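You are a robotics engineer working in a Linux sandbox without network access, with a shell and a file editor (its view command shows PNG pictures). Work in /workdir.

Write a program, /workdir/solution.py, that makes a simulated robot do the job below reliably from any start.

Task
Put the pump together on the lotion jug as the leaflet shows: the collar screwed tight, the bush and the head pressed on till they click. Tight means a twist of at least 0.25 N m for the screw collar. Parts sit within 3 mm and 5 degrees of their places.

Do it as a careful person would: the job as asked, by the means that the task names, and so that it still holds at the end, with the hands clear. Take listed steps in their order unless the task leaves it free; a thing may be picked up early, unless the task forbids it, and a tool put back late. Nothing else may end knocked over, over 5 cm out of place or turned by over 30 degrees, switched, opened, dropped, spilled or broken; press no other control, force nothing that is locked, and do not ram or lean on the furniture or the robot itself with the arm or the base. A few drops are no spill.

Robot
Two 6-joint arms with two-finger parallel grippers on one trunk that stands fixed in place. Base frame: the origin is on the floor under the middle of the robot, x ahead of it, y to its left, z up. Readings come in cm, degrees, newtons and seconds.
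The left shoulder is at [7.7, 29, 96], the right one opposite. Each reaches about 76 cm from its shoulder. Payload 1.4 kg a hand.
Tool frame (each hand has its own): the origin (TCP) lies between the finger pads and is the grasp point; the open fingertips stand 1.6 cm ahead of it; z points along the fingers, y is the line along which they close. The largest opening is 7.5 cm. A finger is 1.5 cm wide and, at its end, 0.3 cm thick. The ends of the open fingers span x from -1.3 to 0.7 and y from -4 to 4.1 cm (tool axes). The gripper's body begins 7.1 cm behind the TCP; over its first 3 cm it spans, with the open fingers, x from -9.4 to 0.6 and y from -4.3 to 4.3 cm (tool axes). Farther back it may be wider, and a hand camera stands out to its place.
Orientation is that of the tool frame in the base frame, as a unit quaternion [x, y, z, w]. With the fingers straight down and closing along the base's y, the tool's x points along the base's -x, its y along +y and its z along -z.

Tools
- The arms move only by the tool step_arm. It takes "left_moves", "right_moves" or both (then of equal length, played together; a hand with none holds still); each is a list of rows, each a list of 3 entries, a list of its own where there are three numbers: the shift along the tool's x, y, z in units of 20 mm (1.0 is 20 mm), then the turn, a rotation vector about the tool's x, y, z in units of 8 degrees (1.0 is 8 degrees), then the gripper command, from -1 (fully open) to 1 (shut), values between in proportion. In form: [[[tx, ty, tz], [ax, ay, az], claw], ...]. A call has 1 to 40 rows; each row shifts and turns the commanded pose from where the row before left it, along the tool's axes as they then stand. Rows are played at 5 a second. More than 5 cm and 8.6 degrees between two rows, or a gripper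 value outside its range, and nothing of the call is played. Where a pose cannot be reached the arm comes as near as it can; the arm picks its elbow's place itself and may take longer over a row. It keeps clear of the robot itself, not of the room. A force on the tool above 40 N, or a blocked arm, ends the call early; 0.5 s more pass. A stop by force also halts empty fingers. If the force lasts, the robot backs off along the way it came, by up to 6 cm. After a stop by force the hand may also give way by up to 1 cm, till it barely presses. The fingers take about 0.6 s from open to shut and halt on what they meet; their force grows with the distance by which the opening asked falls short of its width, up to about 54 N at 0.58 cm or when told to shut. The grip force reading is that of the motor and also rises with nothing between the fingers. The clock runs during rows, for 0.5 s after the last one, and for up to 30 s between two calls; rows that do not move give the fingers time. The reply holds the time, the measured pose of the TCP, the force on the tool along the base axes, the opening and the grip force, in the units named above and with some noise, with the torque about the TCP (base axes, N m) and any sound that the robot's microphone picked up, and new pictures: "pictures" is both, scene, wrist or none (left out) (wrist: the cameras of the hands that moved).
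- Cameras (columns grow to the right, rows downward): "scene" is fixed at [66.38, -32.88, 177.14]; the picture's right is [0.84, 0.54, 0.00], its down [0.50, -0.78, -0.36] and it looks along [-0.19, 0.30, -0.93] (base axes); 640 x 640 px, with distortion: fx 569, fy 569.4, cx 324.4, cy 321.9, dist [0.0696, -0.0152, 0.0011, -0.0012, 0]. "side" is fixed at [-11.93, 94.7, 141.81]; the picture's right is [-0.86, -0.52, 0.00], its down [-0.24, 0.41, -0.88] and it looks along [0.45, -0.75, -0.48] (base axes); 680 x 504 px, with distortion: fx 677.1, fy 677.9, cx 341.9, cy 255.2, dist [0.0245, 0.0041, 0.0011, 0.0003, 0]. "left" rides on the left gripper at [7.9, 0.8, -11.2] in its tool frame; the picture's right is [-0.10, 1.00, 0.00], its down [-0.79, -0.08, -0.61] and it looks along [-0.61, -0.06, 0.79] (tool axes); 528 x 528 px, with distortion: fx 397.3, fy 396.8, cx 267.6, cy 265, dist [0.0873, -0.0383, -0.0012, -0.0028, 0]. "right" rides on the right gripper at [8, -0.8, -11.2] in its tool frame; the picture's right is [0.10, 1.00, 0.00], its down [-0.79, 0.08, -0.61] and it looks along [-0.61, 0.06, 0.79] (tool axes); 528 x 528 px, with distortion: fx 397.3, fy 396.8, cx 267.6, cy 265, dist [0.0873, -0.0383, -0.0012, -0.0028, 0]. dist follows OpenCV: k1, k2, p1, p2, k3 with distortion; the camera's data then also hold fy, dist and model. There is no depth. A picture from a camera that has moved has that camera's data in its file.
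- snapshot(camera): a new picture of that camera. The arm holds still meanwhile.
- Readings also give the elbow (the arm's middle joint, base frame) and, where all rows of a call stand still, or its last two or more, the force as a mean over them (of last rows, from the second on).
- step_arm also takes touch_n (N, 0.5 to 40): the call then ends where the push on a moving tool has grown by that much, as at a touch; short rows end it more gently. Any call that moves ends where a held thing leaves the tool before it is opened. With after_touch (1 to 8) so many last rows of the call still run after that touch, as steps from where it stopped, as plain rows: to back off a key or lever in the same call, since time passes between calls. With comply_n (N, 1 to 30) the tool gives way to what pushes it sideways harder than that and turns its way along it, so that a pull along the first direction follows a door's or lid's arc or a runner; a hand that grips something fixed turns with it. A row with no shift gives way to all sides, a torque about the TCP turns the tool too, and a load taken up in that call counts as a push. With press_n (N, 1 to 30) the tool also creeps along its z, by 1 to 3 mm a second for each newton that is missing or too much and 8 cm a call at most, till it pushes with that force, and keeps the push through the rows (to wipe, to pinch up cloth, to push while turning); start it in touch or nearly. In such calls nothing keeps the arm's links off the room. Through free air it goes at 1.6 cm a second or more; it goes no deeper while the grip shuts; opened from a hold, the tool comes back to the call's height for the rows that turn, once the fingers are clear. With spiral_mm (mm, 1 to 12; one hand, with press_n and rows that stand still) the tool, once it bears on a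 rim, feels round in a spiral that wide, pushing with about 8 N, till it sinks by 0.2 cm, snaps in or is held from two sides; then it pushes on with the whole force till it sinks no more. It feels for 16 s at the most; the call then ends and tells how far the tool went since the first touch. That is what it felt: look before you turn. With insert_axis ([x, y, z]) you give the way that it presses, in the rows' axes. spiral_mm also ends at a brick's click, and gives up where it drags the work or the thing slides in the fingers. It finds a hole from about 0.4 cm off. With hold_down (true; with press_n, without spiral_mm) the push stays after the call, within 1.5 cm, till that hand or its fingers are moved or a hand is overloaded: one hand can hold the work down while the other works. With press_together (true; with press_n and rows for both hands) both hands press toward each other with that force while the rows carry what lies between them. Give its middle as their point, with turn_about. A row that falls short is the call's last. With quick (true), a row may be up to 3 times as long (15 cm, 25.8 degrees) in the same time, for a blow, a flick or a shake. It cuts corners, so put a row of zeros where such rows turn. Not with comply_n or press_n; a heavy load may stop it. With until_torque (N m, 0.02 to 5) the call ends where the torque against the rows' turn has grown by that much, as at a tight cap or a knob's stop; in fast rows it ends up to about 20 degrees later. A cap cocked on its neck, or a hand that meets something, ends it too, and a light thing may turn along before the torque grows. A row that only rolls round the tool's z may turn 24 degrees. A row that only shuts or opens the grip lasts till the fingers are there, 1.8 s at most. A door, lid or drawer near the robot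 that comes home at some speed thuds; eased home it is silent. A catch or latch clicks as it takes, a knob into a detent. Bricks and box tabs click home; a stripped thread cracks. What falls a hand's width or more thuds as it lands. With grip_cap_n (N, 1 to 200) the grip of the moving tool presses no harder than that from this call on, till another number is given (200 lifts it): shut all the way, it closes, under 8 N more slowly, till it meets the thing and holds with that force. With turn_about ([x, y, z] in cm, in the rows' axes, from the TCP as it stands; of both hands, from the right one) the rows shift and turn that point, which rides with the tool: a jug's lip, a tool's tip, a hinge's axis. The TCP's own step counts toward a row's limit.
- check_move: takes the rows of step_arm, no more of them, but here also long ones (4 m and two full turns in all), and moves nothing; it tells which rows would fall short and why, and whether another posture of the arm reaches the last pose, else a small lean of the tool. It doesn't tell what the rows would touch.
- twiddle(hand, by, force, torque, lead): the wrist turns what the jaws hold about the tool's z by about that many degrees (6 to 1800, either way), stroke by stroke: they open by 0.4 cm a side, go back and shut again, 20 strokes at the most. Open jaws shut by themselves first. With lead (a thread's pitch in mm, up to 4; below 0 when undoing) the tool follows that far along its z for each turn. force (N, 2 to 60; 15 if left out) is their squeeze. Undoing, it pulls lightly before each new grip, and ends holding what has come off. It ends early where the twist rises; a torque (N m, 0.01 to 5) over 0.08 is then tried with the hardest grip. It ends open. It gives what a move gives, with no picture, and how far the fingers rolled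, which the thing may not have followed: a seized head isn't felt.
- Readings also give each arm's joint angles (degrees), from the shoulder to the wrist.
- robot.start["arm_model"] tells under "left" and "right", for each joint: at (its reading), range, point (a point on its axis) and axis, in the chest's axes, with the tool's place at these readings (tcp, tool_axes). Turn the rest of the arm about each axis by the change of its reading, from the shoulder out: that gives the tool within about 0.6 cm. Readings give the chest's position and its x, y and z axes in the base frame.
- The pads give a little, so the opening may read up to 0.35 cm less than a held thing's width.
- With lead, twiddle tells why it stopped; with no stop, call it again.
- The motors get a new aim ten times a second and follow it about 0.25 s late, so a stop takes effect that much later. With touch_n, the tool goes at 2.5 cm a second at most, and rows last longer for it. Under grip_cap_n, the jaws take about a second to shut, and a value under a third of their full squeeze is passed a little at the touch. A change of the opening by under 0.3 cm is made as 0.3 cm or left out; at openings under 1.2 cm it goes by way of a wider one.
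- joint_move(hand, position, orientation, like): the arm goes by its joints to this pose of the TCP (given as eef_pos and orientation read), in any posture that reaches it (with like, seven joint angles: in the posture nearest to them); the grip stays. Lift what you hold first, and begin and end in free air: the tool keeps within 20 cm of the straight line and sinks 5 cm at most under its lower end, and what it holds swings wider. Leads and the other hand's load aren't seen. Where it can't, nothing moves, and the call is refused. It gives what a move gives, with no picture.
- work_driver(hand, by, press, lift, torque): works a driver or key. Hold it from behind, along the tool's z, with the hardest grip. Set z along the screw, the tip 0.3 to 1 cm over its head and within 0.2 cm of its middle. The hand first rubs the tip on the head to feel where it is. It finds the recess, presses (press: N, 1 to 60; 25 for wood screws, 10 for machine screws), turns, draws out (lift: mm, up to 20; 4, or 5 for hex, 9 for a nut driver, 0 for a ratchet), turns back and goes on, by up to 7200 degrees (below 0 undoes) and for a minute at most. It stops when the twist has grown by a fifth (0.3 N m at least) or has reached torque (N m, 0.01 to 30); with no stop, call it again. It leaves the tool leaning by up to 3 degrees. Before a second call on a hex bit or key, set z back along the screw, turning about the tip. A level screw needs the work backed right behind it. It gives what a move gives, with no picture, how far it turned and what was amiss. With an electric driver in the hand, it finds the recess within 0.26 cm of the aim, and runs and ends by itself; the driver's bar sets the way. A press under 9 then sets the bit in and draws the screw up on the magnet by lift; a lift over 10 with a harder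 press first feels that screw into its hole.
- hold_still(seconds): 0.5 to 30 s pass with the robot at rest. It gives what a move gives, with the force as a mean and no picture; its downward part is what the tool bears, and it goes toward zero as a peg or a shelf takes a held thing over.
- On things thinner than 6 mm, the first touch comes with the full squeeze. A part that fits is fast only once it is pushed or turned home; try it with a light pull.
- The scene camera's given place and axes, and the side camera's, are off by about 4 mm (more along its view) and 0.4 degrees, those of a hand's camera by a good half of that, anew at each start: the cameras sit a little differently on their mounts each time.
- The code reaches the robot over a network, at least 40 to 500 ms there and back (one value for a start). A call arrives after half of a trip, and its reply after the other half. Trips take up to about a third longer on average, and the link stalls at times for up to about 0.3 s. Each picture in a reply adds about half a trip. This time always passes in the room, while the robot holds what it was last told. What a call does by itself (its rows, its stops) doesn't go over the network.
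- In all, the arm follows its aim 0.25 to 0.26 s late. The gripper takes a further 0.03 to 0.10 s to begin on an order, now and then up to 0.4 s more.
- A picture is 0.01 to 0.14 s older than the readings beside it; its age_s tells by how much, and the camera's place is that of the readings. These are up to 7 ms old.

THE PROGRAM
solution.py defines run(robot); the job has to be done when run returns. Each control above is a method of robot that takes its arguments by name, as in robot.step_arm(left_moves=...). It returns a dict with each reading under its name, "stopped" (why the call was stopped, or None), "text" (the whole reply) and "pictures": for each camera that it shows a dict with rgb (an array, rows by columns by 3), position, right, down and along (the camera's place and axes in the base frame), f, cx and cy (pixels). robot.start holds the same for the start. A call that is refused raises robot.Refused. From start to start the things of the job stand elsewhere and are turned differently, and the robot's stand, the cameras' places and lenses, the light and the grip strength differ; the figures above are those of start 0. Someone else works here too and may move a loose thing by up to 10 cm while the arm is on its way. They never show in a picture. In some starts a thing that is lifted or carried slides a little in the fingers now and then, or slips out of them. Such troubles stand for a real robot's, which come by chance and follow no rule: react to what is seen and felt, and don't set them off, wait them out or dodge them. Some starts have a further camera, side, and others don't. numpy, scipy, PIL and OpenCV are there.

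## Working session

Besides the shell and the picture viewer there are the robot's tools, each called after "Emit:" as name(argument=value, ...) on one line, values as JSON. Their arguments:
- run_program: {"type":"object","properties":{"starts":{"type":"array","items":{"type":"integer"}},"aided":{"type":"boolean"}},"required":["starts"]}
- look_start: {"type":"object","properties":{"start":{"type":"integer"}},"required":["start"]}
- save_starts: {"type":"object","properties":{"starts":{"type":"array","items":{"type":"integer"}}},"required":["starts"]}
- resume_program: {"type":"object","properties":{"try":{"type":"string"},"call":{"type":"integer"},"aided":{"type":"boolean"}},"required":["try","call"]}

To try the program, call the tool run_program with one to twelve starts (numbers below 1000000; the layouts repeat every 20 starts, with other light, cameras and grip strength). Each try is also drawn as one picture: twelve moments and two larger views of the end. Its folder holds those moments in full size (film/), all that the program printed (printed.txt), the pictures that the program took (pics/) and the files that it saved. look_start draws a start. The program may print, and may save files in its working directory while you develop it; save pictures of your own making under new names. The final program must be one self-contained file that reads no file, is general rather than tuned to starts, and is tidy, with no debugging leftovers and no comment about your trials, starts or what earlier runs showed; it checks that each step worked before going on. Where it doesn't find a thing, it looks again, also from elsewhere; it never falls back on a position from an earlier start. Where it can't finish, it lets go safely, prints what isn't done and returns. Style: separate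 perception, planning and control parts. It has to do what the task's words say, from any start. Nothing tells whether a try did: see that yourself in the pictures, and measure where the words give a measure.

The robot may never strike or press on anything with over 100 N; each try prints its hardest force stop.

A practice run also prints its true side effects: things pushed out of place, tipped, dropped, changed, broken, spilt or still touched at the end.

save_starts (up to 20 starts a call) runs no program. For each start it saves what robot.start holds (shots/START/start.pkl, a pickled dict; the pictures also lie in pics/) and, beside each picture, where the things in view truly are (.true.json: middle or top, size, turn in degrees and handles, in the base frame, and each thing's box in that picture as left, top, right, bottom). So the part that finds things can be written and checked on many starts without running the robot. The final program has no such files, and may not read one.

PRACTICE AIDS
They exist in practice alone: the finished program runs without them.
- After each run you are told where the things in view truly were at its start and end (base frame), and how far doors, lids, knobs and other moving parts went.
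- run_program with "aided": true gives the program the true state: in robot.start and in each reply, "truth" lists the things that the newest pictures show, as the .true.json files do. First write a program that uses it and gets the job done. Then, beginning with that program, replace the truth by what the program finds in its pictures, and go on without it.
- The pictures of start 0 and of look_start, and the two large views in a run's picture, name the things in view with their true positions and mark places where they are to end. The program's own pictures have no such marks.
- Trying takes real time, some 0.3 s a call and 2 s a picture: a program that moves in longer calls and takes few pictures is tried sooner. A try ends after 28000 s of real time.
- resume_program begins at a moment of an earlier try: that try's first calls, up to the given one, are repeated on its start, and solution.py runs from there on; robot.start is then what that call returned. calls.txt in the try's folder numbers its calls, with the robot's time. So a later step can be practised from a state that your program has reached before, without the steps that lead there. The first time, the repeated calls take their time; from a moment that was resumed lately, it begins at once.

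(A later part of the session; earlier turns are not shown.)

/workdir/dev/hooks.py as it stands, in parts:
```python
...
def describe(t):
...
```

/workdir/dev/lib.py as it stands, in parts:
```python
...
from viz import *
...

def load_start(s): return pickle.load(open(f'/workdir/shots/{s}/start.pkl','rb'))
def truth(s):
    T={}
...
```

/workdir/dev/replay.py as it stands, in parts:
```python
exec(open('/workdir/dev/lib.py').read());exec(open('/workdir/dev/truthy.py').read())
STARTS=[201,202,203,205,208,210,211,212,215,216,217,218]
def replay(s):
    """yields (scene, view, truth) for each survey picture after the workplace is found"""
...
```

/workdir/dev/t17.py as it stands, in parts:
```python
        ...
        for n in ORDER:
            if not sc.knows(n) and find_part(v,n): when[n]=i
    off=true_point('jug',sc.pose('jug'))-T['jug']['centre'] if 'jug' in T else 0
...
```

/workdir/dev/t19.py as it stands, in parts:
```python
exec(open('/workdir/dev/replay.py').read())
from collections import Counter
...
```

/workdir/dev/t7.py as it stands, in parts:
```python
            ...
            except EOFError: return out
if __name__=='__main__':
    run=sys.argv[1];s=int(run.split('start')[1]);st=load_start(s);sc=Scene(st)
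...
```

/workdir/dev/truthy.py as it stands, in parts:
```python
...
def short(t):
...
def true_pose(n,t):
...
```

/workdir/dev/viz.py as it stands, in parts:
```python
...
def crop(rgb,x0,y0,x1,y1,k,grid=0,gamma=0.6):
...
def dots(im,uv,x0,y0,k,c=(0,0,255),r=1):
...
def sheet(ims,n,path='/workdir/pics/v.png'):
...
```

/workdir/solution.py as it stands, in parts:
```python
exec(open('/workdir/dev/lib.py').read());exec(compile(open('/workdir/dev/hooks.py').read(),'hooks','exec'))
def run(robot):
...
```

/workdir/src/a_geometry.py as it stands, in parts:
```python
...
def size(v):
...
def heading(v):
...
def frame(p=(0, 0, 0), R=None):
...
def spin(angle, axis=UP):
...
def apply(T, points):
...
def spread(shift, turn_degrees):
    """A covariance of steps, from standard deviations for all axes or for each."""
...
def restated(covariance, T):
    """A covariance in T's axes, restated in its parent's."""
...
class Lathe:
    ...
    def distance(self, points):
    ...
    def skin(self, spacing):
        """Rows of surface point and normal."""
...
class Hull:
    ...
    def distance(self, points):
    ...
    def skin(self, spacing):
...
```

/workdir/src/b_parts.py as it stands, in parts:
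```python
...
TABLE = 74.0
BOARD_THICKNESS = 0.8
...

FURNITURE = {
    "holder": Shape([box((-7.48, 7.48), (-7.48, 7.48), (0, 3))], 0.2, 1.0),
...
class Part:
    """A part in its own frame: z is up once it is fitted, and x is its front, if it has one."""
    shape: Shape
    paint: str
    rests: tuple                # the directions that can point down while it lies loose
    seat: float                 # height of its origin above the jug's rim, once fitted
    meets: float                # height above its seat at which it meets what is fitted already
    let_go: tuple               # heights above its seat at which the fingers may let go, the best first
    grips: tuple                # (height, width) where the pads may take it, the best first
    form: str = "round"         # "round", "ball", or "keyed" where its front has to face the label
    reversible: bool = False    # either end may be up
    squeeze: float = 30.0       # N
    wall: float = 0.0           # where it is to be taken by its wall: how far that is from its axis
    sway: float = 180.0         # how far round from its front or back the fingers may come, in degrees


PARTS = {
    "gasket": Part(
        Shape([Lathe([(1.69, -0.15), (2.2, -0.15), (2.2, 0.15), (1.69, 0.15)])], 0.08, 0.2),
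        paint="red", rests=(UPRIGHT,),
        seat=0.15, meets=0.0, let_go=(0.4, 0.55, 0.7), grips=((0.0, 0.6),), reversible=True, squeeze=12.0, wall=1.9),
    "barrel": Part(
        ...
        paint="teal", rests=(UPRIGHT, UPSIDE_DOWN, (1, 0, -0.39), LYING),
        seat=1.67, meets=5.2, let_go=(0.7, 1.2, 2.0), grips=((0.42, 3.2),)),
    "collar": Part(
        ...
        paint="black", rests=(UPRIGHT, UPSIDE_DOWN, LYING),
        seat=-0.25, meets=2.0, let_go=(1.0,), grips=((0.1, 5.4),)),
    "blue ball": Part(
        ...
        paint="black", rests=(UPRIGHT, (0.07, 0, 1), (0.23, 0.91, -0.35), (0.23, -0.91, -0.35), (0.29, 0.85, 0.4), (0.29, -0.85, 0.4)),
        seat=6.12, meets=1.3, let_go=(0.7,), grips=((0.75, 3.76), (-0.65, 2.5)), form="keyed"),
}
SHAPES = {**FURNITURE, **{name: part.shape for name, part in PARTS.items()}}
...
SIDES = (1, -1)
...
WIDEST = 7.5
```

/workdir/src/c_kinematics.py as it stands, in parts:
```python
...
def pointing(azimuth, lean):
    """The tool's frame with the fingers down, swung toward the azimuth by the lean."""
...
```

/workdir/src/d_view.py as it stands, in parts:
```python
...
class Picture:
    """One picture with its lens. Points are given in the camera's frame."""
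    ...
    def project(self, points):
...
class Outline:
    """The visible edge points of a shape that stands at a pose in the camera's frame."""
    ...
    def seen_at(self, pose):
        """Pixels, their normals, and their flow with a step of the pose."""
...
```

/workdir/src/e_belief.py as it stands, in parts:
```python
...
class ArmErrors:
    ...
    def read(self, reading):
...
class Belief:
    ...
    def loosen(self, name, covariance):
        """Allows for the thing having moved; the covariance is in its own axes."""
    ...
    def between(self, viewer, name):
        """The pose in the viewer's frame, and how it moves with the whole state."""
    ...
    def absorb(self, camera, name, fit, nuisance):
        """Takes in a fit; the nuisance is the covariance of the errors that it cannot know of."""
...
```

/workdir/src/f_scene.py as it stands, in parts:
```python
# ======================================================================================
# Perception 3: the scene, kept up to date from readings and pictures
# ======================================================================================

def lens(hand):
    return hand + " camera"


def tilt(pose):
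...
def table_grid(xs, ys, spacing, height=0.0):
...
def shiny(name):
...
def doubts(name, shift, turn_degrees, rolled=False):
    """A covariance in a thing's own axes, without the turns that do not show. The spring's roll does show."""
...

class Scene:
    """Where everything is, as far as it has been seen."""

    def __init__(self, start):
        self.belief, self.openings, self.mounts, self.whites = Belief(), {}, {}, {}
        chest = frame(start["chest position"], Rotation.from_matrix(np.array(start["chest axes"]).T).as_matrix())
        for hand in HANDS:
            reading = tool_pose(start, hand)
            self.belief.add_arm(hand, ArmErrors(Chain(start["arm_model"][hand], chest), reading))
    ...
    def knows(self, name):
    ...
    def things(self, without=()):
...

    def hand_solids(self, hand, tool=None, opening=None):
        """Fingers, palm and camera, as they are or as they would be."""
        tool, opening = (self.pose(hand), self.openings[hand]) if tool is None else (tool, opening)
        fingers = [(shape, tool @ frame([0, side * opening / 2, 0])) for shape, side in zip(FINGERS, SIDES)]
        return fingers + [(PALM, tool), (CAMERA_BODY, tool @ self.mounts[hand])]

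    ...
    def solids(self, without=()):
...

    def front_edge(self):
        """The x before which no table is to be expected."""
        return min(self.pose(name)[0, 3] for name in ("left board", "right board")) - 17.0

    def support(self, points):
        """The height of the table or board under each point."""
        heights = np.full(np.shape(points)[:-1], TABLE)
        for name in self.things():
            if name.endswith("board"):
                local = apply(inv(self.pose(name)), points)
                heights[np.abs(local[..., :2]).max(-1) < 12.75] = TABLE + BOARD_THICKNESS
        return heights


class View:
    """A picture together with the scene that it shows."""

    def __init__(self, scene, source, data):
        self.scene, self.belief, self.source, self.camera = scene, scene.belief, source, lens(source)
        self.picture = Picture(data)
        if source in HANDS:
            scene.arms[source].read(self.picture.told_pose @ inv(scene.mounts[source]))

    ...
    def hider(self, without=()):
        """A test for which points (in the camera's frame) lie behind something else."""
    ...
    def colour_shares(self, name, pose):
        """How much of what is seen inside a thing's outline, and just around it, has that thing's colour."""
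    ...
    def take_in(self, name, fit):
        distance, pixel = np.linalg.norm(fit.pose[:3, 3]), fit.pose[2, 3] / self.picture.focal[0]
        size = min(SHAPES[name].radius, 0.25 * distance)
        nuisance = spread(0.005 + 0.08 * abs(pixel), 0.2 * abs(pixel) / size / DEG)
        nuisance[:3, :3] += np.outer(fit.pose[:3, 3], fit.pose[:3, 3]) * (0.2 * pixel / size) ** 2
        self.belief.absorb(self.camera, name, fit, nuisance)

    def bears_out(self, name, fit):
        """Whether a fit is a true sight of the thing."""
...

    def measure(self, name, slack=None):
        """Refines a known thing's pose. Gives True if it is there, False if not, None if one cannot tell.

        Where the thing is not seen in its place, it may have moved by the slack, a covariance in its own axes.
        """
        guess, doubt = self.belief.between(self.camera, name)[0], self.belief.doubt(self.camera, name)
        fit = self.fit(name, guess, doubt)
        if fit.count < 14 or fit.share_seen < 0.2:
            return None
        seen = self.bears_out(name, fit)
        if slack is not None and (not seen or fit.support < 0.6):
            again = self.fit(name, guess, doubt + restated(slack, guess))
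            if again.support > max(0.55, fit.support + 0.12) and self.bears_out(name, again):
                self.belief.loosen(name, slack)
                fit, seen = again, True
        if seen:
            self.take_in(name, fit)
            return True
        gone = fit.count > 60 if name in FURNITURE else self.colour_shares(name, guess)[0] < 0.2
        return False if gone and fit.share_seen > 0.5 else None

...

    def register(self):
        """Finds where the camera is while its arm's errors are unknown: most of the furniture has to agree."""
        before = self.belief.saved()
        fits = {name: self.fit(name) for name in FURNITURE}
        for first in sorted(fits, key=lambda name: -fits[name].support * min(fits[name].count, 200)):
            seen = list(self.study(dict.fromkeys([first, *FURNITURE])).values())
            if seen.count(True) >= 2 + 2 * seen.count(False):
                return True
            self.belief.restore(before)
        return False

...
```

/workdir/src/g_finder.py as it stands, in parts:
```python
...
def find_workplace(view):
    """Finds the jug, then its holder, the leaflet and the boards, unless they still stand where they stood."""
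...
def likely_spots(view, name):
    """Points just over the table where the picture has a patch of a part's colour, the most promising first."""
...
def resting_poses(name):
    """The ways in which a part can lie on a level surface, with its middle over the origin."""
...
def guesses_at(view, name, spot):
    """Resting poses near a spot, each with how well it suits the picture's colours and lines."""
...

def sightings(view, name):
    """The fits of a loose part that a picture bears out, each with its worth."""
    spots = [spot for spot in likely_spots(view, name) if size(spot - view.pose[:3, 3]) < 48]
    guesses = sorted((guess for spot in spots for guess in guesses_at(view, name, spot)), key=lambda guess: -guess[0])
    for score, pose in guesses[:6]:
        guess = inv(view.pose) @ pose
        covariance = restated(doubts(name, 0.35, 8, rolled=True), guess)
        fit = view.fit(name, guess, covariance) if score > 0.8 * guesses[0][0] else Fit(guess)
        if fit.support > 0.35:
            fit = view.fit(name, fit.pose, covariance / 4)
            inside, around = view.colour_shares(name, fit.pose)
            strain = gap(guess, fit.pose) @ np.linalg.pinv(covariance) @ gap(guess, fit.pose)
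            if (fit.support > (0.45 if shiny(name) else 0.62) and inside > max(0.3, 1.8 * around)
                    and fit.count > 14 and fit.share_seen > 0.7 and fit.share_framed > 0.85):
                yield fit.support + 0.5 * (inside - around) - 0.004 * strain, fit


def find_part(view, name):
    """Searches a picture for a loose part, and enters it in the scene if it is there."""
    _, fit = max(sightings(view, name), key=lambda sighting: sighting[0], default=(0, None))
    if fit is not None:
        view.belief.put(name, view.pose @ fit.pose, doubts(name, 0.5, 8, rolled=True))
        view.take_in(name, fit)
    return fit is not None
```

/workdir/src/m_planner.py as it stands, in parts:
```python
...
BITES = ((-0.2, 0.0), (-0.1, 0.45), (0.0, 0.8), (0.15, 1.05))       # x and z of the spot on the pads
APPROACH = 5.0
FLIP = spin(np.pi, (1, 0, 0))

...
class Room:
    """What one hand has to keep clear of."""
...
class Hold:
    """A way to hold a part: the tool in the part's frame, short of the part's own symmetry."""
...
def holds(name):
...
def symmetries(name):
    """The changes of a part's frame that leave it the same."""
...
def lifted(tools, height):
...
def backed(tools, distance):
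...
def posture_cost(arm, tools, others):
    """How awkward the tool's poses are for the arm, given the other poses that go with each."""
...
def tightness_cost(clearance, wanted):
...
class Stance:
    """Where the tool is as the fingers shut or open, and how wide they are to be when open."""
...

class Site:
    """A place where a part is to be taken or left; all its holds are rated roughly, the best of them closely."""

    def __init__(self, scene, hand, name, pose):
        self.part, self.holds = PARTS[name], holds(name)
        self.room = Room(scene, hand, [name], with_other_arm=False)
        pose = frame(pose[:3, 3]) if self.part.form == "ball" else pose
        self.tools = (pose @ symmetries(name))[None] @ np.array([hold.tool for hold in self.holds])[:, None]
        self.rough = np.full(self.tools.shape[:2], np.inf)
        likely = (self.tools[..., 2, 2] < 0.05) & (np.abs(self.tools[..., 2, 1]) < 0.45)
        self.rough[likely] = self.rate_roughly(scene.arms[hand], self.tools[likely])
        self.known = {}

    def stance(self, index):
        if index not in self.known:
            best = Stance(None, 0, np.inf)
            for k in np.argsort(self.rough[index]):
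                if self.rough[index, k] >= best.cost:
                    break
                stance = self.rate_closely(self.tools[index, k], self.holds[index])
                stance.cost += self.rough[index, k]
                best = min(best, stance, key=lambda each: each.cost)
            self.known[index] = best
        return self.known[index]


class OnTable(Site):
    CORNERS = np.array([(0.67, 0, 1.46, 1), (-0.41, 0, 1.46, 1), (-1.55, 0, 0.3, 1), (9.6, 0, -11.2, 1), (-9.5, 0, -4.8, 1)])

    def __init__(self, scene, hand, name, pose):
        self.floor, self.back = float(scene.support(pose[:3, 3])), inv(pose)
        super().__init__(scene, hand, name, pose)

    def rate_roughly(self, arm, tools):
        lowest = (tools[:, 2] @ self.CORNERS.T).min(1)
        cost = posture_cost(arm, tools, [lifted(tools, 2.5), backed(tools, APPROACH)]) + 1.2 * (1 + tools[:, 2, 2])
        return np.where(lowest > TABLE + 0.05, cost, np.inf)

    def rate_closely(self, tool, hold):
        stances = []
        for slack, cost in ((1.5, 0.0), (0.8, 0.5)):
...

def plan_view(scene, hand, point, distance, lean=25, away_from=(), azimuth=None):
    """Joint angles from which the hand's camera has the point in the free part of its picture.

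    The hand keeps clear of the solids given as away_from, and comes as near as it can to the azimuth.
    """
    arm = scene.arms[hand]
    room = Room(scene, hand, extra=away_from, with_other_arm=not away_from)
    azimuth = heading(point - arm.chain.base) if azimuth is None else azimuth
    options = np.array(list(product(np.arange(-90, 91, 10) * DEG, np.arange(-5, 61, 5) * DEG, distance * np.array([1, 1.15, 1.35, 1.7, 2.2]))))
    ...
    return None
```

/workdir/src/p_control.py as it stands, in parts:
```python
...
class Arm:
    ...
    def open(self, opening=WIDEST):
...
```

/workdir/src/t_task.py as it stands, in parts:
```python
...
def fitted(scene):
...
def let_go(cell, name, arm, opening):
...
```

```bash
cd /workdir; python - <<'E'
p='/workdir/src/f_scene.py';s=open(p).read()
s=s.replace('''        self.belief.absorb(self.camera, name, fit, nuisance)
''','''        self.belief.absorb(self.camera, name, fit, nuisance + (0 if self.source in HANDS else spread((0.35, 0.35, 2), 0.6)))
''')
a=s.index('    def measure(self');b=s.index('    def register(self')
s=s[:a]+'''    def measure(self, name):
        """Refines a known thing's pose. Gives True if it is there, False if not, None if one cannot tell."""
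        guess, doubt = self.belief.between(self.camera, name)[0], self.belief.doubt(self.camera, name)
        if name in PARTS and size(guess[:3, 3]) > FARTHEST:
            return None
        fit, slack = self.fit(name, guess, doubt), self.scene.slack(name)
        if fit.count < 14 or fit.share_seen < 0.2:
            return None
        seen = self.bears_out(name, fit)
        if slack is not None and (not seen or fit.support < 0.6):
            again = self.fit(name, guess, doubt + restated(slack, guess))
            if again.support > max(0.55, fit.support + 0.12) and self.bears_out(name, again):
                self.belief.loosen(name, slack)
                fit, seen = again, True
        self.supports[name] = fit.support * seen
        if seen:
            self.take_in(name, fit)
            return True
        gone = fit.count > 60 and fit.support < 0.35 if name in FURNITURE else self.colour_shares(name, guess)[0] < 0.2
        return False if gone and fit.share_seen > 0.5 else None

    def study(self, names):
        return {name: self.measure(name) for name in names if self.scene.knows(name)}

'''+s[b:]
s=s.replace('''        self.picture = Picture(data)
''','''        self.picture, self.supports = Picture(data), {}
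''')
s=s.replace('''def lens(hand):''','''FARTHEST = 48.0     # how far away a hand's camera can still make out a part


def lens(hand):''')
s=s.replace('''    def hand_solids(self''','''    def slack(self, name):
        """How far a thing may have shifted unnoticed, as a covariance in its own axes."""
        parent = self.belief.parents[name]
        if parent in HANDS:
            return doubts(name, 0.4, 7, rolled=True)
        if parent is None and name != "holder":
            return level_doubts(name, self.pose(name), *((0.4, 7) if name in PARTS else (0.15 if name == "jug" else 0.4, 1.5)))
        return None

    def hand_solids(self''')
s=s.replace('''class Scene:''','''def level_doubts(name, pose, shift, turn_degrees):
    """Like doubts, for a thing that slides and turns on a level surface."""
    covariance = restated(spread((shift, shift, 0.02), (0.2, 0.2, turn_degrees)), inv(pose))
    shown = np.sign(doubts(name, 1, 1))
    return shown @ covariance @ shown + doubts(name, 0, 0, rolled=True)


class Scene:''')
s=s.replace('''    def front_edge(self):''','''    def lies_level(self, name, pose):
        """Whether a part at this pose is clear of all edges and things that could prop it up."""
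        points = apply(pose, SHAPES[name].corners)
        points = (points[:, None] + 0.4 * np.array([(1, 0, 0), (-1, 0, 0), (0, 1, 0), (0, -1, 0)])).reshape(-1, 3)
        floors = self.support(points)
        points[:, 2] = floors + 0.3
        return np.ptp(floors) == 0 and all(shape.distance(apply(inv(place), points)).min() > 0.1
                                           for shape, place in self.solids([name]))

    def front_edge(self):''')
open(p,'w').write(s)
p='/workdir/src/g_finder.py';s=open(p).read()
a=s.index('def sightings')
s=s[:a]+'''def sightings(view, name):
    """The fits of a loose part that a picture bears out, each with its worth, its guess and that guess's doubts."""
    spots = [spot for spot in likely_spots(view, name) if size(spot - view.pose[:3, 3]) < FARTHEST]
    guesses = sorted((guess for spot in spots for guess in guesses_at(view, name, spot)), key=lambda guess: -guess[0])
    for pose in [pose for score, pose in guesses[:6] if score > 0.8 * guesses[0][0]]:
        guess, level = inv(view.pose) @ pose, view.scene.lies_level(name, pose)
        for slack, bonus in ((level_doubts(name, pose, 0.4, 8), 0.1 * level), (doubts(name, 0.4, 8, rolled=True), 0)):
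            covariance = restated(slack + doubts(name, 0.15, 0.7), guess)
            fit = view.fit(name, guess, covariance)
            if fit.support < 0.35:
                continue
            fit = view.fit(name, fit.pose, covariance / 4)
            inside, around = view.colour_shares(name, fit.pose)
            strain = gap(guess, fit.pose) @ np.linalg.pinv(covariance) @ gap(guess, fit.pose)
            if (fit.support > (0.45 if shiny(name) else 0.62) and inside > max(0.3, 1.8 * around)
                    and fit.count > 14 and fit.share_seen > 0.7 and fit.share_framed > 0.85):
                yield fit.support + 0.5 * (inside - around) - 0.004 * strain + bonus, fit, pose, slack


def find_part(view, name):
    """Searches a picture for a loose part, and enters it in the scene if it is there."""
    _, fit, pose, slack = max(sightings(view, name), key=lambda sighting: sighting[0], default=[None] * 4)
    if fit is not None:
        view.belief.put(name, pose, slack + level_doubts(name, pose, 2.0, 30))
        view.take_in(name, fit)
        view.measure(name)
    return fit is not None
'''
open(p,'w').write(s)
E
sed -i 's/if not sc.knows(n) and find_part(v,n)/if not sc.knows(n) and find_part(v,n)/; s/,.bad leads.,{.*})$/)/' dev/t17.py
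export OMP_NUM_THREADS=1; time (python dev/t17.py 0 > /tmp/o0 2>&1 & python dev/t17.py 1 >/tmp/o1 2>&1; wait); cat /tmp/o0 /tmp/o1
```

```text
201 t 31 [ 0.12  0.06 -0.05] missing ['barrel', 'head']
203 t 21 [ 0.51  0.1  -0.05] missing ['barrel']
     spring 6 [0.33 0.18 0.1 ] tilt 10 0
208 t 23 [ 0.07 -0.13 -0.05] missing ['barrel', 'bush', 'collar']
211 t 18 [ 0.48 -0.27 -0.05] missing ['spring', 'bush', 'collar']
215 t 13 [-0.61  0.11 -0.05] missing []
217 t 16 [-0.05 -0.06 -0.05] missing []
     spring 6 [ 0.38 -0.06  0.51] tilt 10 0
202 t 32 [ 0.48 -0.24 -0.05] missing ['collar']
     spring 4 [ 0.51  0.03 -0.7 ] tilt 0 0
205 t 19 [ 0.2  -0.12 -0.05] missing ['bush']
     steel ball 4 [14.97  4.37  0.05] tilt 0 0
210 t 23 [-0.49  0.   -0.05] missing []
     piston 4 [ 0.62 -0.59 -0.75] tilt 0 0
     clip 9 [-0.08 -0.05 -0.06] tilt 7 0
212 t 17 [-0.38 -0.06 -0.05] missing []
     steel ball 3 [ 10.51 -11.83  -0.54] tilt 0 0
216 t 16 [-0.21 -0.15 -0.05] missing ['collar']
     barrel 4 [-0.19  0.04 -0.35] tilt 81 91
     spring 5 [0.46 0.26 0.41] tilt 14 0
218 t 17 [ 0.62  0.31 -0.04] missing ['barrel']
real	2m3.396s
user	4m3.409s
sys	0m0.641s
```

```bash
cd /workdir; cat > dev/t18.py <<'E'
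exec(open('/workdir/dev/replay.py').read())
ims=[]
for s,want,n in ((203,6,'spring'),(217,6,'spring'),(216,5,'spring'),(202,4,'spring'),(210,4,'piston'),(216,4,'barrel')):
    for i,sc,v,T in replay(s):
        if i==want:
            S=sorted(sightings(v,n),key=lambda x:-x[0])
            print(s,n,[(round(x[0],2),round(x[1].support,2),round(tilt(v.pose@x[1].pose)/DEG),bool(sc.lies_level(n,x[2]))) for x in S[:6]])
            if not S: break
            P=S[0][1].pose;c=v.picture.project(P[:3,3]).astype(int);b=(c[0]-70,c[1]-70,c[0]+70,c[1]+70)
            im=crop(v.picture.rgb,*b,2.5);dots(im,Outline(v.picture,SHAPES[n],P,v.hider([n])).seen_at(P)[0],b[0],b[1],2.5,(0,0,255),.8)
            ims.append(im);break
sheet(ims,3)
E
OMP_NUM_THREADS=1 python dev/t18.py | grep -v holder
```

```text
203 spring [(np.float64(0.91), 0.64, 10, False)]
217 spring [(np.float64(0.9), 0.63, 9, True)]
216 spring [(np.float64(0.95), 0.71, 14, True)]
202 spring [(np.float64(0.92), 0.54, 1, False), (np.float64(0.86), 0.5, 1, False)]
210 piston [(np.float64(0.83), 0.65, 36, True)]
216 barrel [(np.float64(1.15), 0.75, 91, False), (np.float64(0.99), 0.64, 85, False)]
```

View /workdir/pics/v.png

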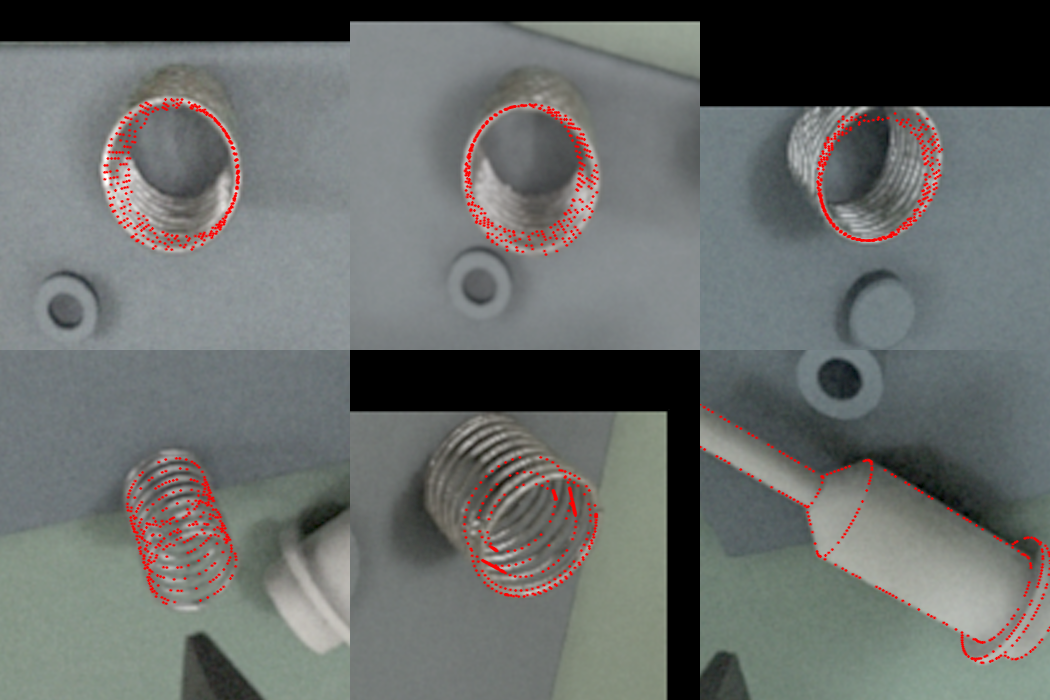

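```bash
cd /workdir; python - <<'E'
p='/workdir/src/g_finder.py';s=open(p).read()
a=s.index('def sightings');b=s.index('def find_part')
s=s[:a]+'''def ways_to_lie(view, name, pose):
    """A guessed pose brought down on the table along the line of sight, level or propped up, with its doubts."""
    def settled(share):
        corners, sight = apply(pose, SHAPES[name].corners), view.pose[:3, 3] - pose[:3, 3]
        rise = (view.scene.support(corners) - corners[:, 2]).max()
        lowest = view.scene.support(corners).min() - corners[:, 2].min()
        return frame(sight / sight[2] * (lowest + share * (rise - lowest))) @ pose

    yield settled(1), level_doubts(name, pose, 0.4, 8), 0.06
    if not view.scene.lies_level(name, settled(1)) or PARTS[name].form == "keyed" and tilt(pose) > 0.01:
        yield settled(0.5), doubts(name, 0.4, 8, rolled=True), 0.0


def sightings(view, name):
    """The fits of a loose part that a picture bears out, each with its worth, its guess and that guess's doubts."""
    spots = [spot for spot in likely_spots(view, name) if size(spot - view.pose[:3, 3]) < FARTHEST]
    guesses = sorted((guess for spot in spots for guess in guesses_at(view, name, spot)), key=lambda guess: -guess[0])
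    for pose, slack, bonus in [way for score, pose in guesses[:6] if score > 0.8 * guesses[0][0]
                               for way in ways_to_lie(view, name, pose)]:
        guess = inv(view.pose) @ pose
        covariance = restated(slack + doubts(name, 0.15, 0.7), guess)
        fit = view.fit(name, guess, covariance)
        if fit.support < 0.35:
            continue
        fit = view.fit(name, fit.pose, covariance / 4)
        inside, around = view.colour_shares(name, fit.pose)
        strain = gap(guess, fit.pose) @ np.linalg.pinv(covariance) @ gap(guess, fit.pose)
        if (fit.support > (0.45 if shiny(name) else 0.62) and inside > max(0.3, 1.8 * around) and strain < 18
                and fit.count > 14 and fit.share_seen > 0.7 and fit.share_framed > 0.85):
            yield fit.support + 0.7 * (inside - around) - 0.004 * strain + bonus, fit, pose, slack


'''+s[b:]
open(p,'w').write(s)
E
export OMP_NUM_THREADS=1; time (python dev/t17.py 0 > /tmp/o0 2>&1 & python dev/t17.py 1 >/tmp/o1 2>&1; wait); cat /tmp/o0 /tmp/o1
```

```text
201 t 19 [ 0.09  0.07 -0.05] missing ['barrel', 'head']
203 t 14 [ 0.51  0.1  -0.05] missing ['barrel']
     spring 6 [0.33 0.18 0.1 ] tilt 10 0
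208 t 16 [ 0.07 -0.13 -0.05] missing ['barrel', 'bush', 'collar']
211 t 21 [ 0.34 -0.34 -0.05] missing ['spring', 'bush', 'collar', 'clip']
215 t 14 [-0.75  0.3  -0.05] missing []
217 t 19 [-0.07 -0.06 -0.05] missing ['spring']
202 t 18 [ 0.45 -0.26 -0.05] missing ['collar']
     steel ball 4 [20.58 -2.19 -0.75] tilt 0 0
205 t 15 [ 0.19 -0.14 -0.05] missing ['bush']
     steel ball 4 [14.99  4.38  0.05] tilt 0 0
210 t 16 [-0.5   0.01 -0.05] missing []
212 t 18 [-0.39 -0.08 -0.05] missing []
     gasket 5 [ 0.31  0.84 -0.66] tilt 0 0
     steel ball 4 [ 25.77 -15.53  -0.76] tilt 0 0
216 t 18 [-0.21 -0.15 -0.05] missing ['collar']
218 t 18 [ 0.62  0.32 -0.04] missing ['barrel']
real	1m44.270s
user	3m25.972s
sys	0m0.435s
```

```bash
cd /workdir; python - <<'E'
p='/workdir/src/g_finder.py';s=open(p).read()
a=s.index('def ways_to_lie');b=s.index('def sightings')
s=s[:a]+'''def ways_to_lie(view, name, pose):
    """A guessed pose moved along the line of sight onto what is under it, level or propped up, with its doubts."""
    points, sight = apply(pose, SHAPES[name].skin[:, 0]), view.pose[:3, 3] - pose[:3, 3]
    floors = np.unique(view.scene.support(points, fixtures=True))

    def resting_at(floor):
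        return frame(sight / sight[2] * (floor - points[:, 2].min())) @ pose

    for floor in floors[:3]:
        yield resting_at(floor), level_doubts(name, pose, 0.4, 8), 0.06
    if not view.scene.lies_level(name, pose) or PARTS[name].form == "keyed" and tilt(pose) > 0.01:
        yield resting_at(floors[0] + 0.3), doubts(name, 0.4, 8, rolled=True), 0.0


'''+s[b:]
s=s.replace('''        if (fit.support > (0.45 if shiny(name) else 0.62) and inside > max(0.3, 1.8 * around) and strain < 18
                and fit.count > 14 and fit.share_seen > 0.7 and fit.share_framed > 0.85):
            yield fit.support + 0.7 * (inside - around) - 0.004 * strain + bonus, fit, pose, slack
''','''        points = apply(view.pose @ fit.pose, SHAPES[name].skin[:, 0])
        sunk = np.mean(view.scene.support(points, fixtures=True) > points[:, 2] + 0.3)
        if (fit.support > (0.45 if shiny(name) else 0.62) and inside > max(0.3, (3.5 if shiny(name) else 1.8) * around)
                and strain < 18 and fit.count > 14 and fit.share_seen > 0.7 and fit.share_framed > 0.85):
            yield fit.support + 0.7 * (inside - around) - 0.004 * strain - sunk + bonus, fit, pose, slack
''')
open(p,'w').write(s)
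p='/workdir/src/f_scene.py';s=open(p).read()
a=s.index('    def support(self');b=s.index('class View')
s=s[:a]+'''    def support(self, points, fixtures=False):
        """The height of the table or board under each point, or of the board's fixtures too."""
        heights = np.full(np.shape(points)[:-1], TABLE)
        for name in filter(self.knows, BOARDS):
            local = apply(inv(self.pose(name)), points) * [1, 1, 0]
            for solid in SHAPES[name].solids[:None if fixtures else 1]:
                over = solid.distance(local + [0, 0, solid.centre[2]]) < 0
                heights[over] = TABLE + BOARD_THICKNESS + solid.centre[2] * 2 * (solid.centre[2] > 0)
        return heights


'''+s[b:]
s=s.replace('for name in ("left board", "right board")) - 17.0','for name in BOARDS) - 17.0')
open(p,'w').write(s)
p='/workdir/src/b_parts.py';s=open(p).read()
s=s.replace('''FURNITURE = {''','''BOARDS = ("left board", "right board")
FURNITURE = {''')
open(p,'w').write(s)
E
export OMP_NUM_THREADS=1; time (python dev/t17.py 0 > /tmp/o0 2>&1 & python dev/t17.py 1 >/tmp/o1 2>&1; wait); cat /tmp/o0 /tmp/o1
```

```text
201 t 22 [ 0.1   0.07 -0.05] missing ['barrel', 'head']
203 t 17 [ 0.52  0.12 -0.05] missing ['barrel']
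     spring 6 [0.28 0.16 0.21] tilt 9 0
208 t 16 [ 0.04 -0.12 -0.05] missing ['barrel', 'bush', 'collar']
211 t 21 [ 0.33 -0.32 -0.05] missing ['spring', 'bush', 'collar']
215 t 14 [-0.76  0.29 -0.05] missing []
217 t 19 [-0.08 -0.04 -0.05] missing ['spring']
202 t 20 [ 0.43 -0.24 -0.05] missing ['collar']
205 t 17 [ 0.21 -0.12 -0.05] missing ['bush']
210 t 18 [-0.5   0.02 -0.05] missing []
212 t 18 [-0.39 -0.08 -0.05] missing ['steel ball']
216 t 19 [-0.21 -0.14 -0.05] missing ['collar']
218 t 18 [ 0.63  0.36 -0.05] missing ['barrel']
real	1m50.378s
user	3m38.667s
sys	0m0.502s
```

```bash
cd /workdir; python - <<'E'
p='/workdir/src/m_planner.py';s=open(p).read()
a=s.index('class Site:');b=s.index('def plan_view')
s=s[:a]+'''class Site:
    """A place where a part is to be taken or left; all its holds are rated roughly, the best of them closely."""

    def __init__(self, scene, hand, name, pose, ways):
        self.part, self.holds, self.pose = PARTS[name], ways, pose
        self.room = Room(scene, hand, [name], with_other_arm=False)
        pose = frame(pose[:3, 3]) if self.part.form == "ball" else pose
        self.tools = (pose @ symmetries(name))[None] @ np.array([hold.tool for hold in ways])[:, None]
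        self.rough = np.full(self.tools.shape[:2], np.inf)
        likely = (self.tools[..., 2, 2] < 0.15) & (np.abs(self.tools[..., 2, 1]) < 0.45)
        self.rough[likely] = self.rate_roughly(scene.arms[hand], self.tools[likely])
        self.known = {}

    def stance(self, index):
        if index not in self.known:
            best = Stance(None, 0, np.inf)
            for k in np.argsort(self.rough[index]):
                if self.rough[index, k] >= best.cost:
                    break
                stance = self.rate_closely(self.tools[index, k], self.holds[index])
                stance.cost += self.rough[index, k]
                best = min(best, stance, key=lambda each: each.cost)
            self.known[index] = best
        return self.known[index]


class OnTable(Site):
    CORNERS = np.array([(0.67, 0, 1.46, 1), (-0.41, 0, 1.46, 1), (-1.55, 0, 0.3, 1), (9.6, 0, -11.2, 1), (-9.5, 0, -4.8, 1)])

    def rate_roughly(self, arm, tools):
        lowest = (tools[:, 2] @ self.CORNERS.T).min(1)
        cost = posture_cost(arm, tools, [lifted(tools, 2.5), backed(tools, APPROACH)]) + 1.2 * (1 + tools[:, 2, 2])
        return np.where(lowest > TABLE - 0.05, cost, np.inf)

    def rate_closely(self, tool, hold):
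        stances = []
        for slack, cost in ((1.5, 0.0), (0.8, 0.5)):
            opening = min(hold.width + slack, WIDEST)
            clearance = self.room.clearance([tool, backed(tool, 1.5), backed(tool, APPROACH)], opening, enough=0.5)
            clearance = min(clearance, self.room.clearance(tool, hold.width, enough=0.5))
            stances.append(Stance(tool, opening, cost + tightness_cost(clearance, 0.45)))
            if clearance > 0.25:
                break
        return min(stances, key=lambda stance: stance.cost)


class OnJug(Site):
    def __init__(self, scene, hand, name, ways):
        self.top = clear_height(scene, name)
        super().__init__(scene, hand, name, seat_pose(scene, name), ways)

    def rate_roughly(self, arm, tools):
        cost = posture_cost(arm, lifted(tools, self.part.let_go[0]), [lifted(tools, self.top)])
        return cost + 1.5 * (np.arccos(-tools[:, 2, 2]) - 20 * DEG) ** 2

    def rate_closely(self, tool, hold):
        stances, opening = [], min(hold.width + 1.0, WIDEST)
        for rank, height in enumerate(self.part.let_go):
            pose = lifted(tool, height)
            clearance = min(self.room.clearance(pose, width, enough=0.3) for width in (hold.width, opening))
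            stances.append(Stance(tool, opening, 0.25 * rank + tightness_cost(clearance, 0.25), height))
            if clearance > 0.2:
                break
        return min(stances, key=lambda stance: stance.cost)


class InHand:
    """Stands in for the site of a part that is held already."""

    def __init__(self, scene, hand, name):
        pose = scene.belief.poses[name]
        self.holds = [Hold(frame(-pose[:3, 3]) if PARTS[name].form == "ball" else inv(pose), scene.openings[hand] + 0.1, 0.0)]
        self.rough = np.zeros((1, 1))

    def stance(self, index):
        return Stance(None, 0, 0.0)


@dataclass
class Transfer:
    hand: str = None
    hold: Hold = None
    take: Stance = None
    leave: Stance = None
    target: Site = None
    cost: float = np.inf


def rough_costs(source, target):
    return np.array([hold.cost for hold in source.holds]) + source.rough.min(1) + target.rough.min(1)


def plan_transfer(hand, source, target, limit=DEAREST):
    """The best way for a hand to take a part from one site to another."""
    rough, best = rough_costs(source, target), Transfer(cost=limit)
    for index in np.argsort(rough):
        if rough[index] >= best.cost:
            break
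        hold, take = source.holds[index], source.stance(index)
        if hold.cost + take.cost + target.rough[index].min() < best.cost:
            leave = target.stance(index)
            best = cheapest([best, Transfer(hand, hold, take, leave, target, hold.cost + take.cost + leave.cost)])
    return best


def cheapest(options):
    return min(options, key=lambda option: option.cost)


def seat_pose(scene, name):
    """Where a part is to end: upright over the neck, its front toward the label."""
    return scene.pose("jug") @ frame([0, 0, PARTS[name].seat]) @ spin(np.pi)


def clear_height(scene, name):
    """How high over its seat a part has to be, to pass over all that is fitted."""
    top = max(apply(scene.pose(each), SHAPES[each].corners)[:, 2].max() for each in scene.assembly() if each != name)
    return max(top - apply(seat_pose(scene, name), SHAPES[name].corners)[:, 2].min() + 1.5, PARTS[name].let_go[-1] + 1.0)


def free_spots(scene, name):
    """For each hand, a level spot with room all round and within easy reach."""
    grid = table_grid((scene.front_edge() + 9, 62), (-46, 46), 1.0).reshape(-1, 3)
    grid[:, 2] = scene.support(grid)
    room = np.full(len(grid), SHAPES[name].radius + 3.5)
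    for thing in scene.things([name]):
        local = apply(inv(scene.pose(thing)), grid + [0, 0, 0.3])
        if thing in BOARDS:
            room = np.minimum(room, 2.0 + np.abs(np.abs(local[:, :2]).max(1) - 12.75))
        room = np.min([room] + [solid.distance(local) for solid in SHAPES[thing].solids[thing in BOARDS:]], axis=0)
    return [grid[np.argmax(room - 0.1 * np.linalg.norm(grid[:, :2] - [38, 20 * side], axis=1))] for side in SIDES]


def plan_relay(scene, name, sources, seats, limit):
    """The best way to lay a part down elsewhere, so that it can be fitted from there."""
    options, others = [], scene.solids([name])
    for spot, rest in product(free_spots(scene, name), list(resting_poses(name))):
        pose = frame(spot) @ rest
        points = apply(pose, SHAPES[name].corners) + [0, 0, 0.35]
        if all(shape.distance(apply(inv(place), points)).min() > 0.3 for shape, place in others):
            sites = {hand: OnTable(scene, hand, name, pose, holds(name)) for hand in HANDS}
            onward = min(DEAREST + tilt(pose), *(rough_costs(sites[hand], seats[hand]).min() for hand in HANDS))
            for hand, source in sources.items():
                target = OnTable(scene, hand, name, pose, source.holds) if isinstance(source, InHand) else sites[hand]
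                options.append((rough_costs(source, target).min() + onward, hand, pose))
    best = Transfer(cost=limit)
    for rough, hand, pose in sorted(options, key=lambda option: option[0])[:25]:
        if rough + DETOUR < best.cost:
            first = plan_transfer(hand, sources[hand], OnTable(scene, hand, name, pose, sources[hand].holds))
            onward = cheapest(plan_transfer(each, OnTable(scene, each, name, pose, holds(name)), seats[each]) for each in HANDS)
            first.cost += DETOUR + onward.cost + (tilt(pose) if onward.hand is None else 0)
            best = cheapest([best, first]) if first.hand else best
    return best


def plan_move(scene, name, direct=True):
    """The next transfer of a part: onto the jug if that is easy enough, else to a better place on the table."""
    holder = scene.belief.parents[name]
    sources = ({holder: InHand(scene, holder, name)} if holder else
               {hand: OnTable(scene, hand, name, scene.pose(name), holds(name)) for hand in HANDS})
    best = Transfer()
    if direct:
        best = cheapest(plan_transfer(hand, source, OnJug(scene, hand, name, source.holds)) for hand, source in sources.items())
    if best.cost > 5.0:
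        seats = {hand: OnJug(scene, hand, name, holds(name)) for hand in HANDS}
        relay = plan_relay(scene, name, sources, seats, best.cost if best.hand else np.inf)
        best = relay if relay.hand else best
    return best


def plan_reach(scene, name, point, spot, opening, sweep=0.0):
    """The hand, and the turn of its tool, that best brings a spot of the tool to a point over the jug.

    The tool has to be able to turn clockwise by the sweep from there.
    """
    best = (np.inf, None, None)
    for hand in HANDS:
        arm, room = scene.arms[hand], Room(scene, hand, [name], with_other_arm=False)
        ahead = heading(point - arm.chain.base) + sweep / 2
        options = np.array(list(product(np.arange(-40, 41, 10), np.arange(10, 51, 5)))) * DEG
        tools = np.array([[frame(point) @ pointing(ahead + turn - part * sweep, lean) @ frame(-np.array(spot))
                           for part in (0, 0.5, 1)] for turn, lean in options])
        costs = posture_cost(arm, tools, [backed(tools, APPROACH)]).max(1) + 3 * options[:, 1] ** 2
        for index in np.argsort(costs):
            if costs[index] < best[0]:
                cost = costs[index] + tightness_cost(room.clearance(tools[index], opening, enough=0.6), 0.6)
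                best = (cost, hand, tools[index, 0, :3, :3]) if cost < best[0] else best
    return best[1:]


'''+s[b:]
s=s.replace('''APPROACH = 5.0
''','''APPROACH = 5.0                  # how far back along the fingers a reach begins
DEAREST, DETOUR = 9.0, 1.5      # the highest cost of a transfer, and the cost of laying a part down between two
''')
open(p,'w').write(s)
p='/workdir/src/f_scene.py';s=open(p).read()
s=s.replace('''    def slack(self, name):''','''    def assembly(self):
        return ["jug"] + [name for name in PARTS if self.belief.parents.get(name) == "jug"]

    def slack(self, name):''')
open(p,'w').write(s)
p='/workdir/src/b_parts.py';s=open(p).read()
s=s.replace('''    wall: float = 0.0 ''','''    waits: float = 0.0          # height above its seat at which it rests until it is pressed or screwed home
    wall: float = 0.0 ''')
s=s.replace('''    seat: float     ''','''    onto: str                   # the thing that centres it
    seat: float     ''')
for seat,onto in (('0.15','jug'),('-4.45','jug'),('-5.4','barrel'),('-3.2','barrel'),('2.5','barrel'),('1.67','piston'),('-0.25','barrel'),('5.2','piston'),('3.55','piston'),('6.12','piston')):
    s=s.replace('        seat=%s,'%seat,'        onto="%s", seat=%s,'%(onto,seat))
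s=s.replace('grips=((0.42, 3.2),))','grips=((0.42, 3.2),), waits=0.17)').replace('grips=((0.1, 5.4),))','grips=((0.1, 5.4),), waits=0.95)').replace('(-0.65, 2.5)), form="keyed")','(-0.65, 2.5)), form="keyed", waits=0.6)')
open(p,'w').write(s)
E
cat > dev/t6.py <<'E'
exec(open('/workdir/dev/lib.py').read());exec(open('/workdir/dev/hooks.py').read())
def truth_scene(s):
    sc=Scene(load_start(s));T={short(t) if 'board' not in n else n:t for n,t in truth(s).items()}
    if 'jug' not in T:
        st=load_start(s);find_workplace(View(sc,'scene',st['pictures']['scene']))
    for n,t in T.items():
        if n: sc.belief.put(n,true_pose(n,t),spread(.1,1))
    return sc
if __name__=='__main__':
  for s in map(int,sys.argv[1].split(',')):
    sc=truth_scene(s)
    if not all(map(sc.knows,('jug',*BOARDS))): print(s,'no furniture');continue
    o=[]
    for n in PARTS:
        t0=time.time();t=plan_move(sc,n)
        if t.hand and isinstance(t.target,OnTable):
            sc.belief.put(n,t.target.pose,spread(.1,1));t2=plan_move(sc,n);o.append('%s RELAY %s to %s tilt %.0f then %s (%.0fs)'%(n,describe(t),t.target.pose[:2,3].round(),tilt(t.target.pose)/DEG,describe(t2),time.time()-t0))
        elif t.cost>3.5: o.append('%s %s (%.0fs)'%(n,describe(t),time.time()-t0))
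        sc.belief.put(n,inv(sc.pose('jug'))@lifted(seat_pose(sc,n),PARTS[n].waits),spread(.1,1),'jug')
        j=sc.pose(n)[:3,3]
        f=lambda r:'NONE' if r[0] is None else '%s%.0f'%(r[0][0],np.arccos(-r[1][2,2])/DEG)
        if n=='bush': o.append('press '+f(plan_reach(sc,n,j+[0,0,.9],(.6,0,1.46),2.3)))
        if n=='collar': o.append('screw '+f(plan_reach(sc,n,j+[0,0,-.6],(0,0,.6),7,80*DEG)))
        sc.belief.put(n,inv(sc.pose('jug'))@seat_pose(sc,n),spread(.1,1),'jug')
    print(s,' | '.join(o),flush=True)
E
export OMP_NUM_THREADS=1; time (python dev/t6.py 0,2,4,6,8,10,12,14,16,18 > /tmp/o0 2>&1 & python dev/t6.py 1,3,5,7,9,11,13,15,17,19 >/tmp/o1 2>&1; wait); cat /tmp/o0 /tmp/o1
```

```text
0 barrel RELAY l 4.8 4/26>24/26 h0.0 w3.2 to [40. 42.] tilt 84 then l 2.7 24/4>-40/80 h3.4 w3.2 (4s) | press r15 | screw r15 | clip RELAY r 3.8 -41/30>30/30 h0.0 w2.6 to [ 39. -22.] tilt 0 then r 1.3 -30/20>150/20 h0.1 w2.6 (2s)
2 bush RELAY r 3.2 88/20>0/41 h0.0 w3.2 to [ 38. -20.] tilt 69 then r 0.8 0/19>50/50 h0.7 w3.2 (5s) | press l10 | screw l10
4 press l20 | screw l15 | head RELAY r 2.4 87/0>-22/0 h0.0 w3.8 to [ 43. -23.] tilt 0 then r 0.3 23/30>1/30 h0.7 w3.8 (2s)
6 press r15 | screw r10
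8 barrel NONE (0s) | press r25 | screw r25 | head RELAY r 3.2 -21/40>33/40 h0.0 w3.8 to [ 48. -29.] tilt 0 then r 0.7 -57/30>45/30 h0.7 w3.8 (2s)
10 barrel l 4.1 -30/0>-0/90 h4.0 w3.2 (0s) | press r10 | screw r10
12 press r15 | screw r10 | clip RELAY r 3.0 -25/0>85/0 h0.0 w2.6 to [ 38. -26.] tilt 0 then r 0.8 -50/20>30/20 h0.1 w2.6 (2s)
14 barrel l 4.8 38/10>-0/90 h3.4 w3.2 (0s) | press r15 | screw r10
16 barrel l 4.5 32/10>-0/90 h3.4 w3.2 (0s) | piston RELAY l 4.3 -5/26>47/26 h0.0 w1.8 to [42. 25.] tilt 94 then l 1.9 47/24>-40/70 h0.2 w1.8 (2s) | press r15 | screw r10
18 barrel RELAY l 5.2 37/5>-84/6 h0.0 w3.2 to [42. 33.] tilt 84 then l 3.0 96/4>-40/80 h3.4 w3.2 (3s) | press r15 | screw r15 | clip RELAY r 3.9 -9/40>30/40 h0.0 w2.6 to [ 43. -32.] tilt 0 then r 1.1 -90/20>30/20 h0.1 w2.6 (1s)
1 press r20 | screw r20 | head RELAY r 2.4 -21/0>79/0 h0.0 w3.8 to [ 43. -24.] tilt 0 then r 0.7 -41/30>43/30 h0.7 w3.8 (3s)
3 barrel NONE (1s) | press r20 | screw r15
5 barrel RELAY l 6.7 -14/25>59/28 h0.0 w3.2 to [61. 15.] tilt 84 then l 4.0 58/20>-20/80 h3.4 w3.2 (2s) | press l10 | screw l10 | clip RELAY r 2.8 5/0>100/0 h0.0 w2.6 to [ 40. -17.] tilt 0 then l 0.8 -80/30>0/30 h0.1 w2.6 (2s)
7 press r15 | screw r10
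9 barrel RELAY l 5.3 7/16>-12/16 h0.0 w3.2 to [40. 11.] tilt 84 then l 2.7 -12/4>-41/80 h3.4 w3.2 (5s) | press r15 | screw r15
11 press r25 | screw r25 | blue ball r 3.6 -10/30>30/30 h1.7 w1.2 (0s) | clip r 4.4 53/50>-31/50 h0.1 w2.6 (0s)
13 press l10 | screw l10
15 barrel RELAY l 5.5 32/38>24/46 h0.0 w3.2 to [51. 45.] tilt 84 then l 3.3 24/6>-30/90 h4.0 w3.2 (2s) | press r15 | screw r10 | head RELAY r 2.8 -27/30>-49/30 h0.0 w3.8 to [ 47. -24.] tilt 0 then r 0.5 86/20>0/20 h0.7 w3.8 (2s)
17 press l15 | screw l10
19 barrel RELAY l 7.7 -131/20>-48/4 h0.0 w1.0 to [44. 36.] tilt 84 then l 2.8 -48/4>-40/80 h3.4 w3.2 (5s) | steel ball NONE (1s) | press r20 | screw r15
real	1m5.860s
user	2m8.119s
sys	0m0.324s
```

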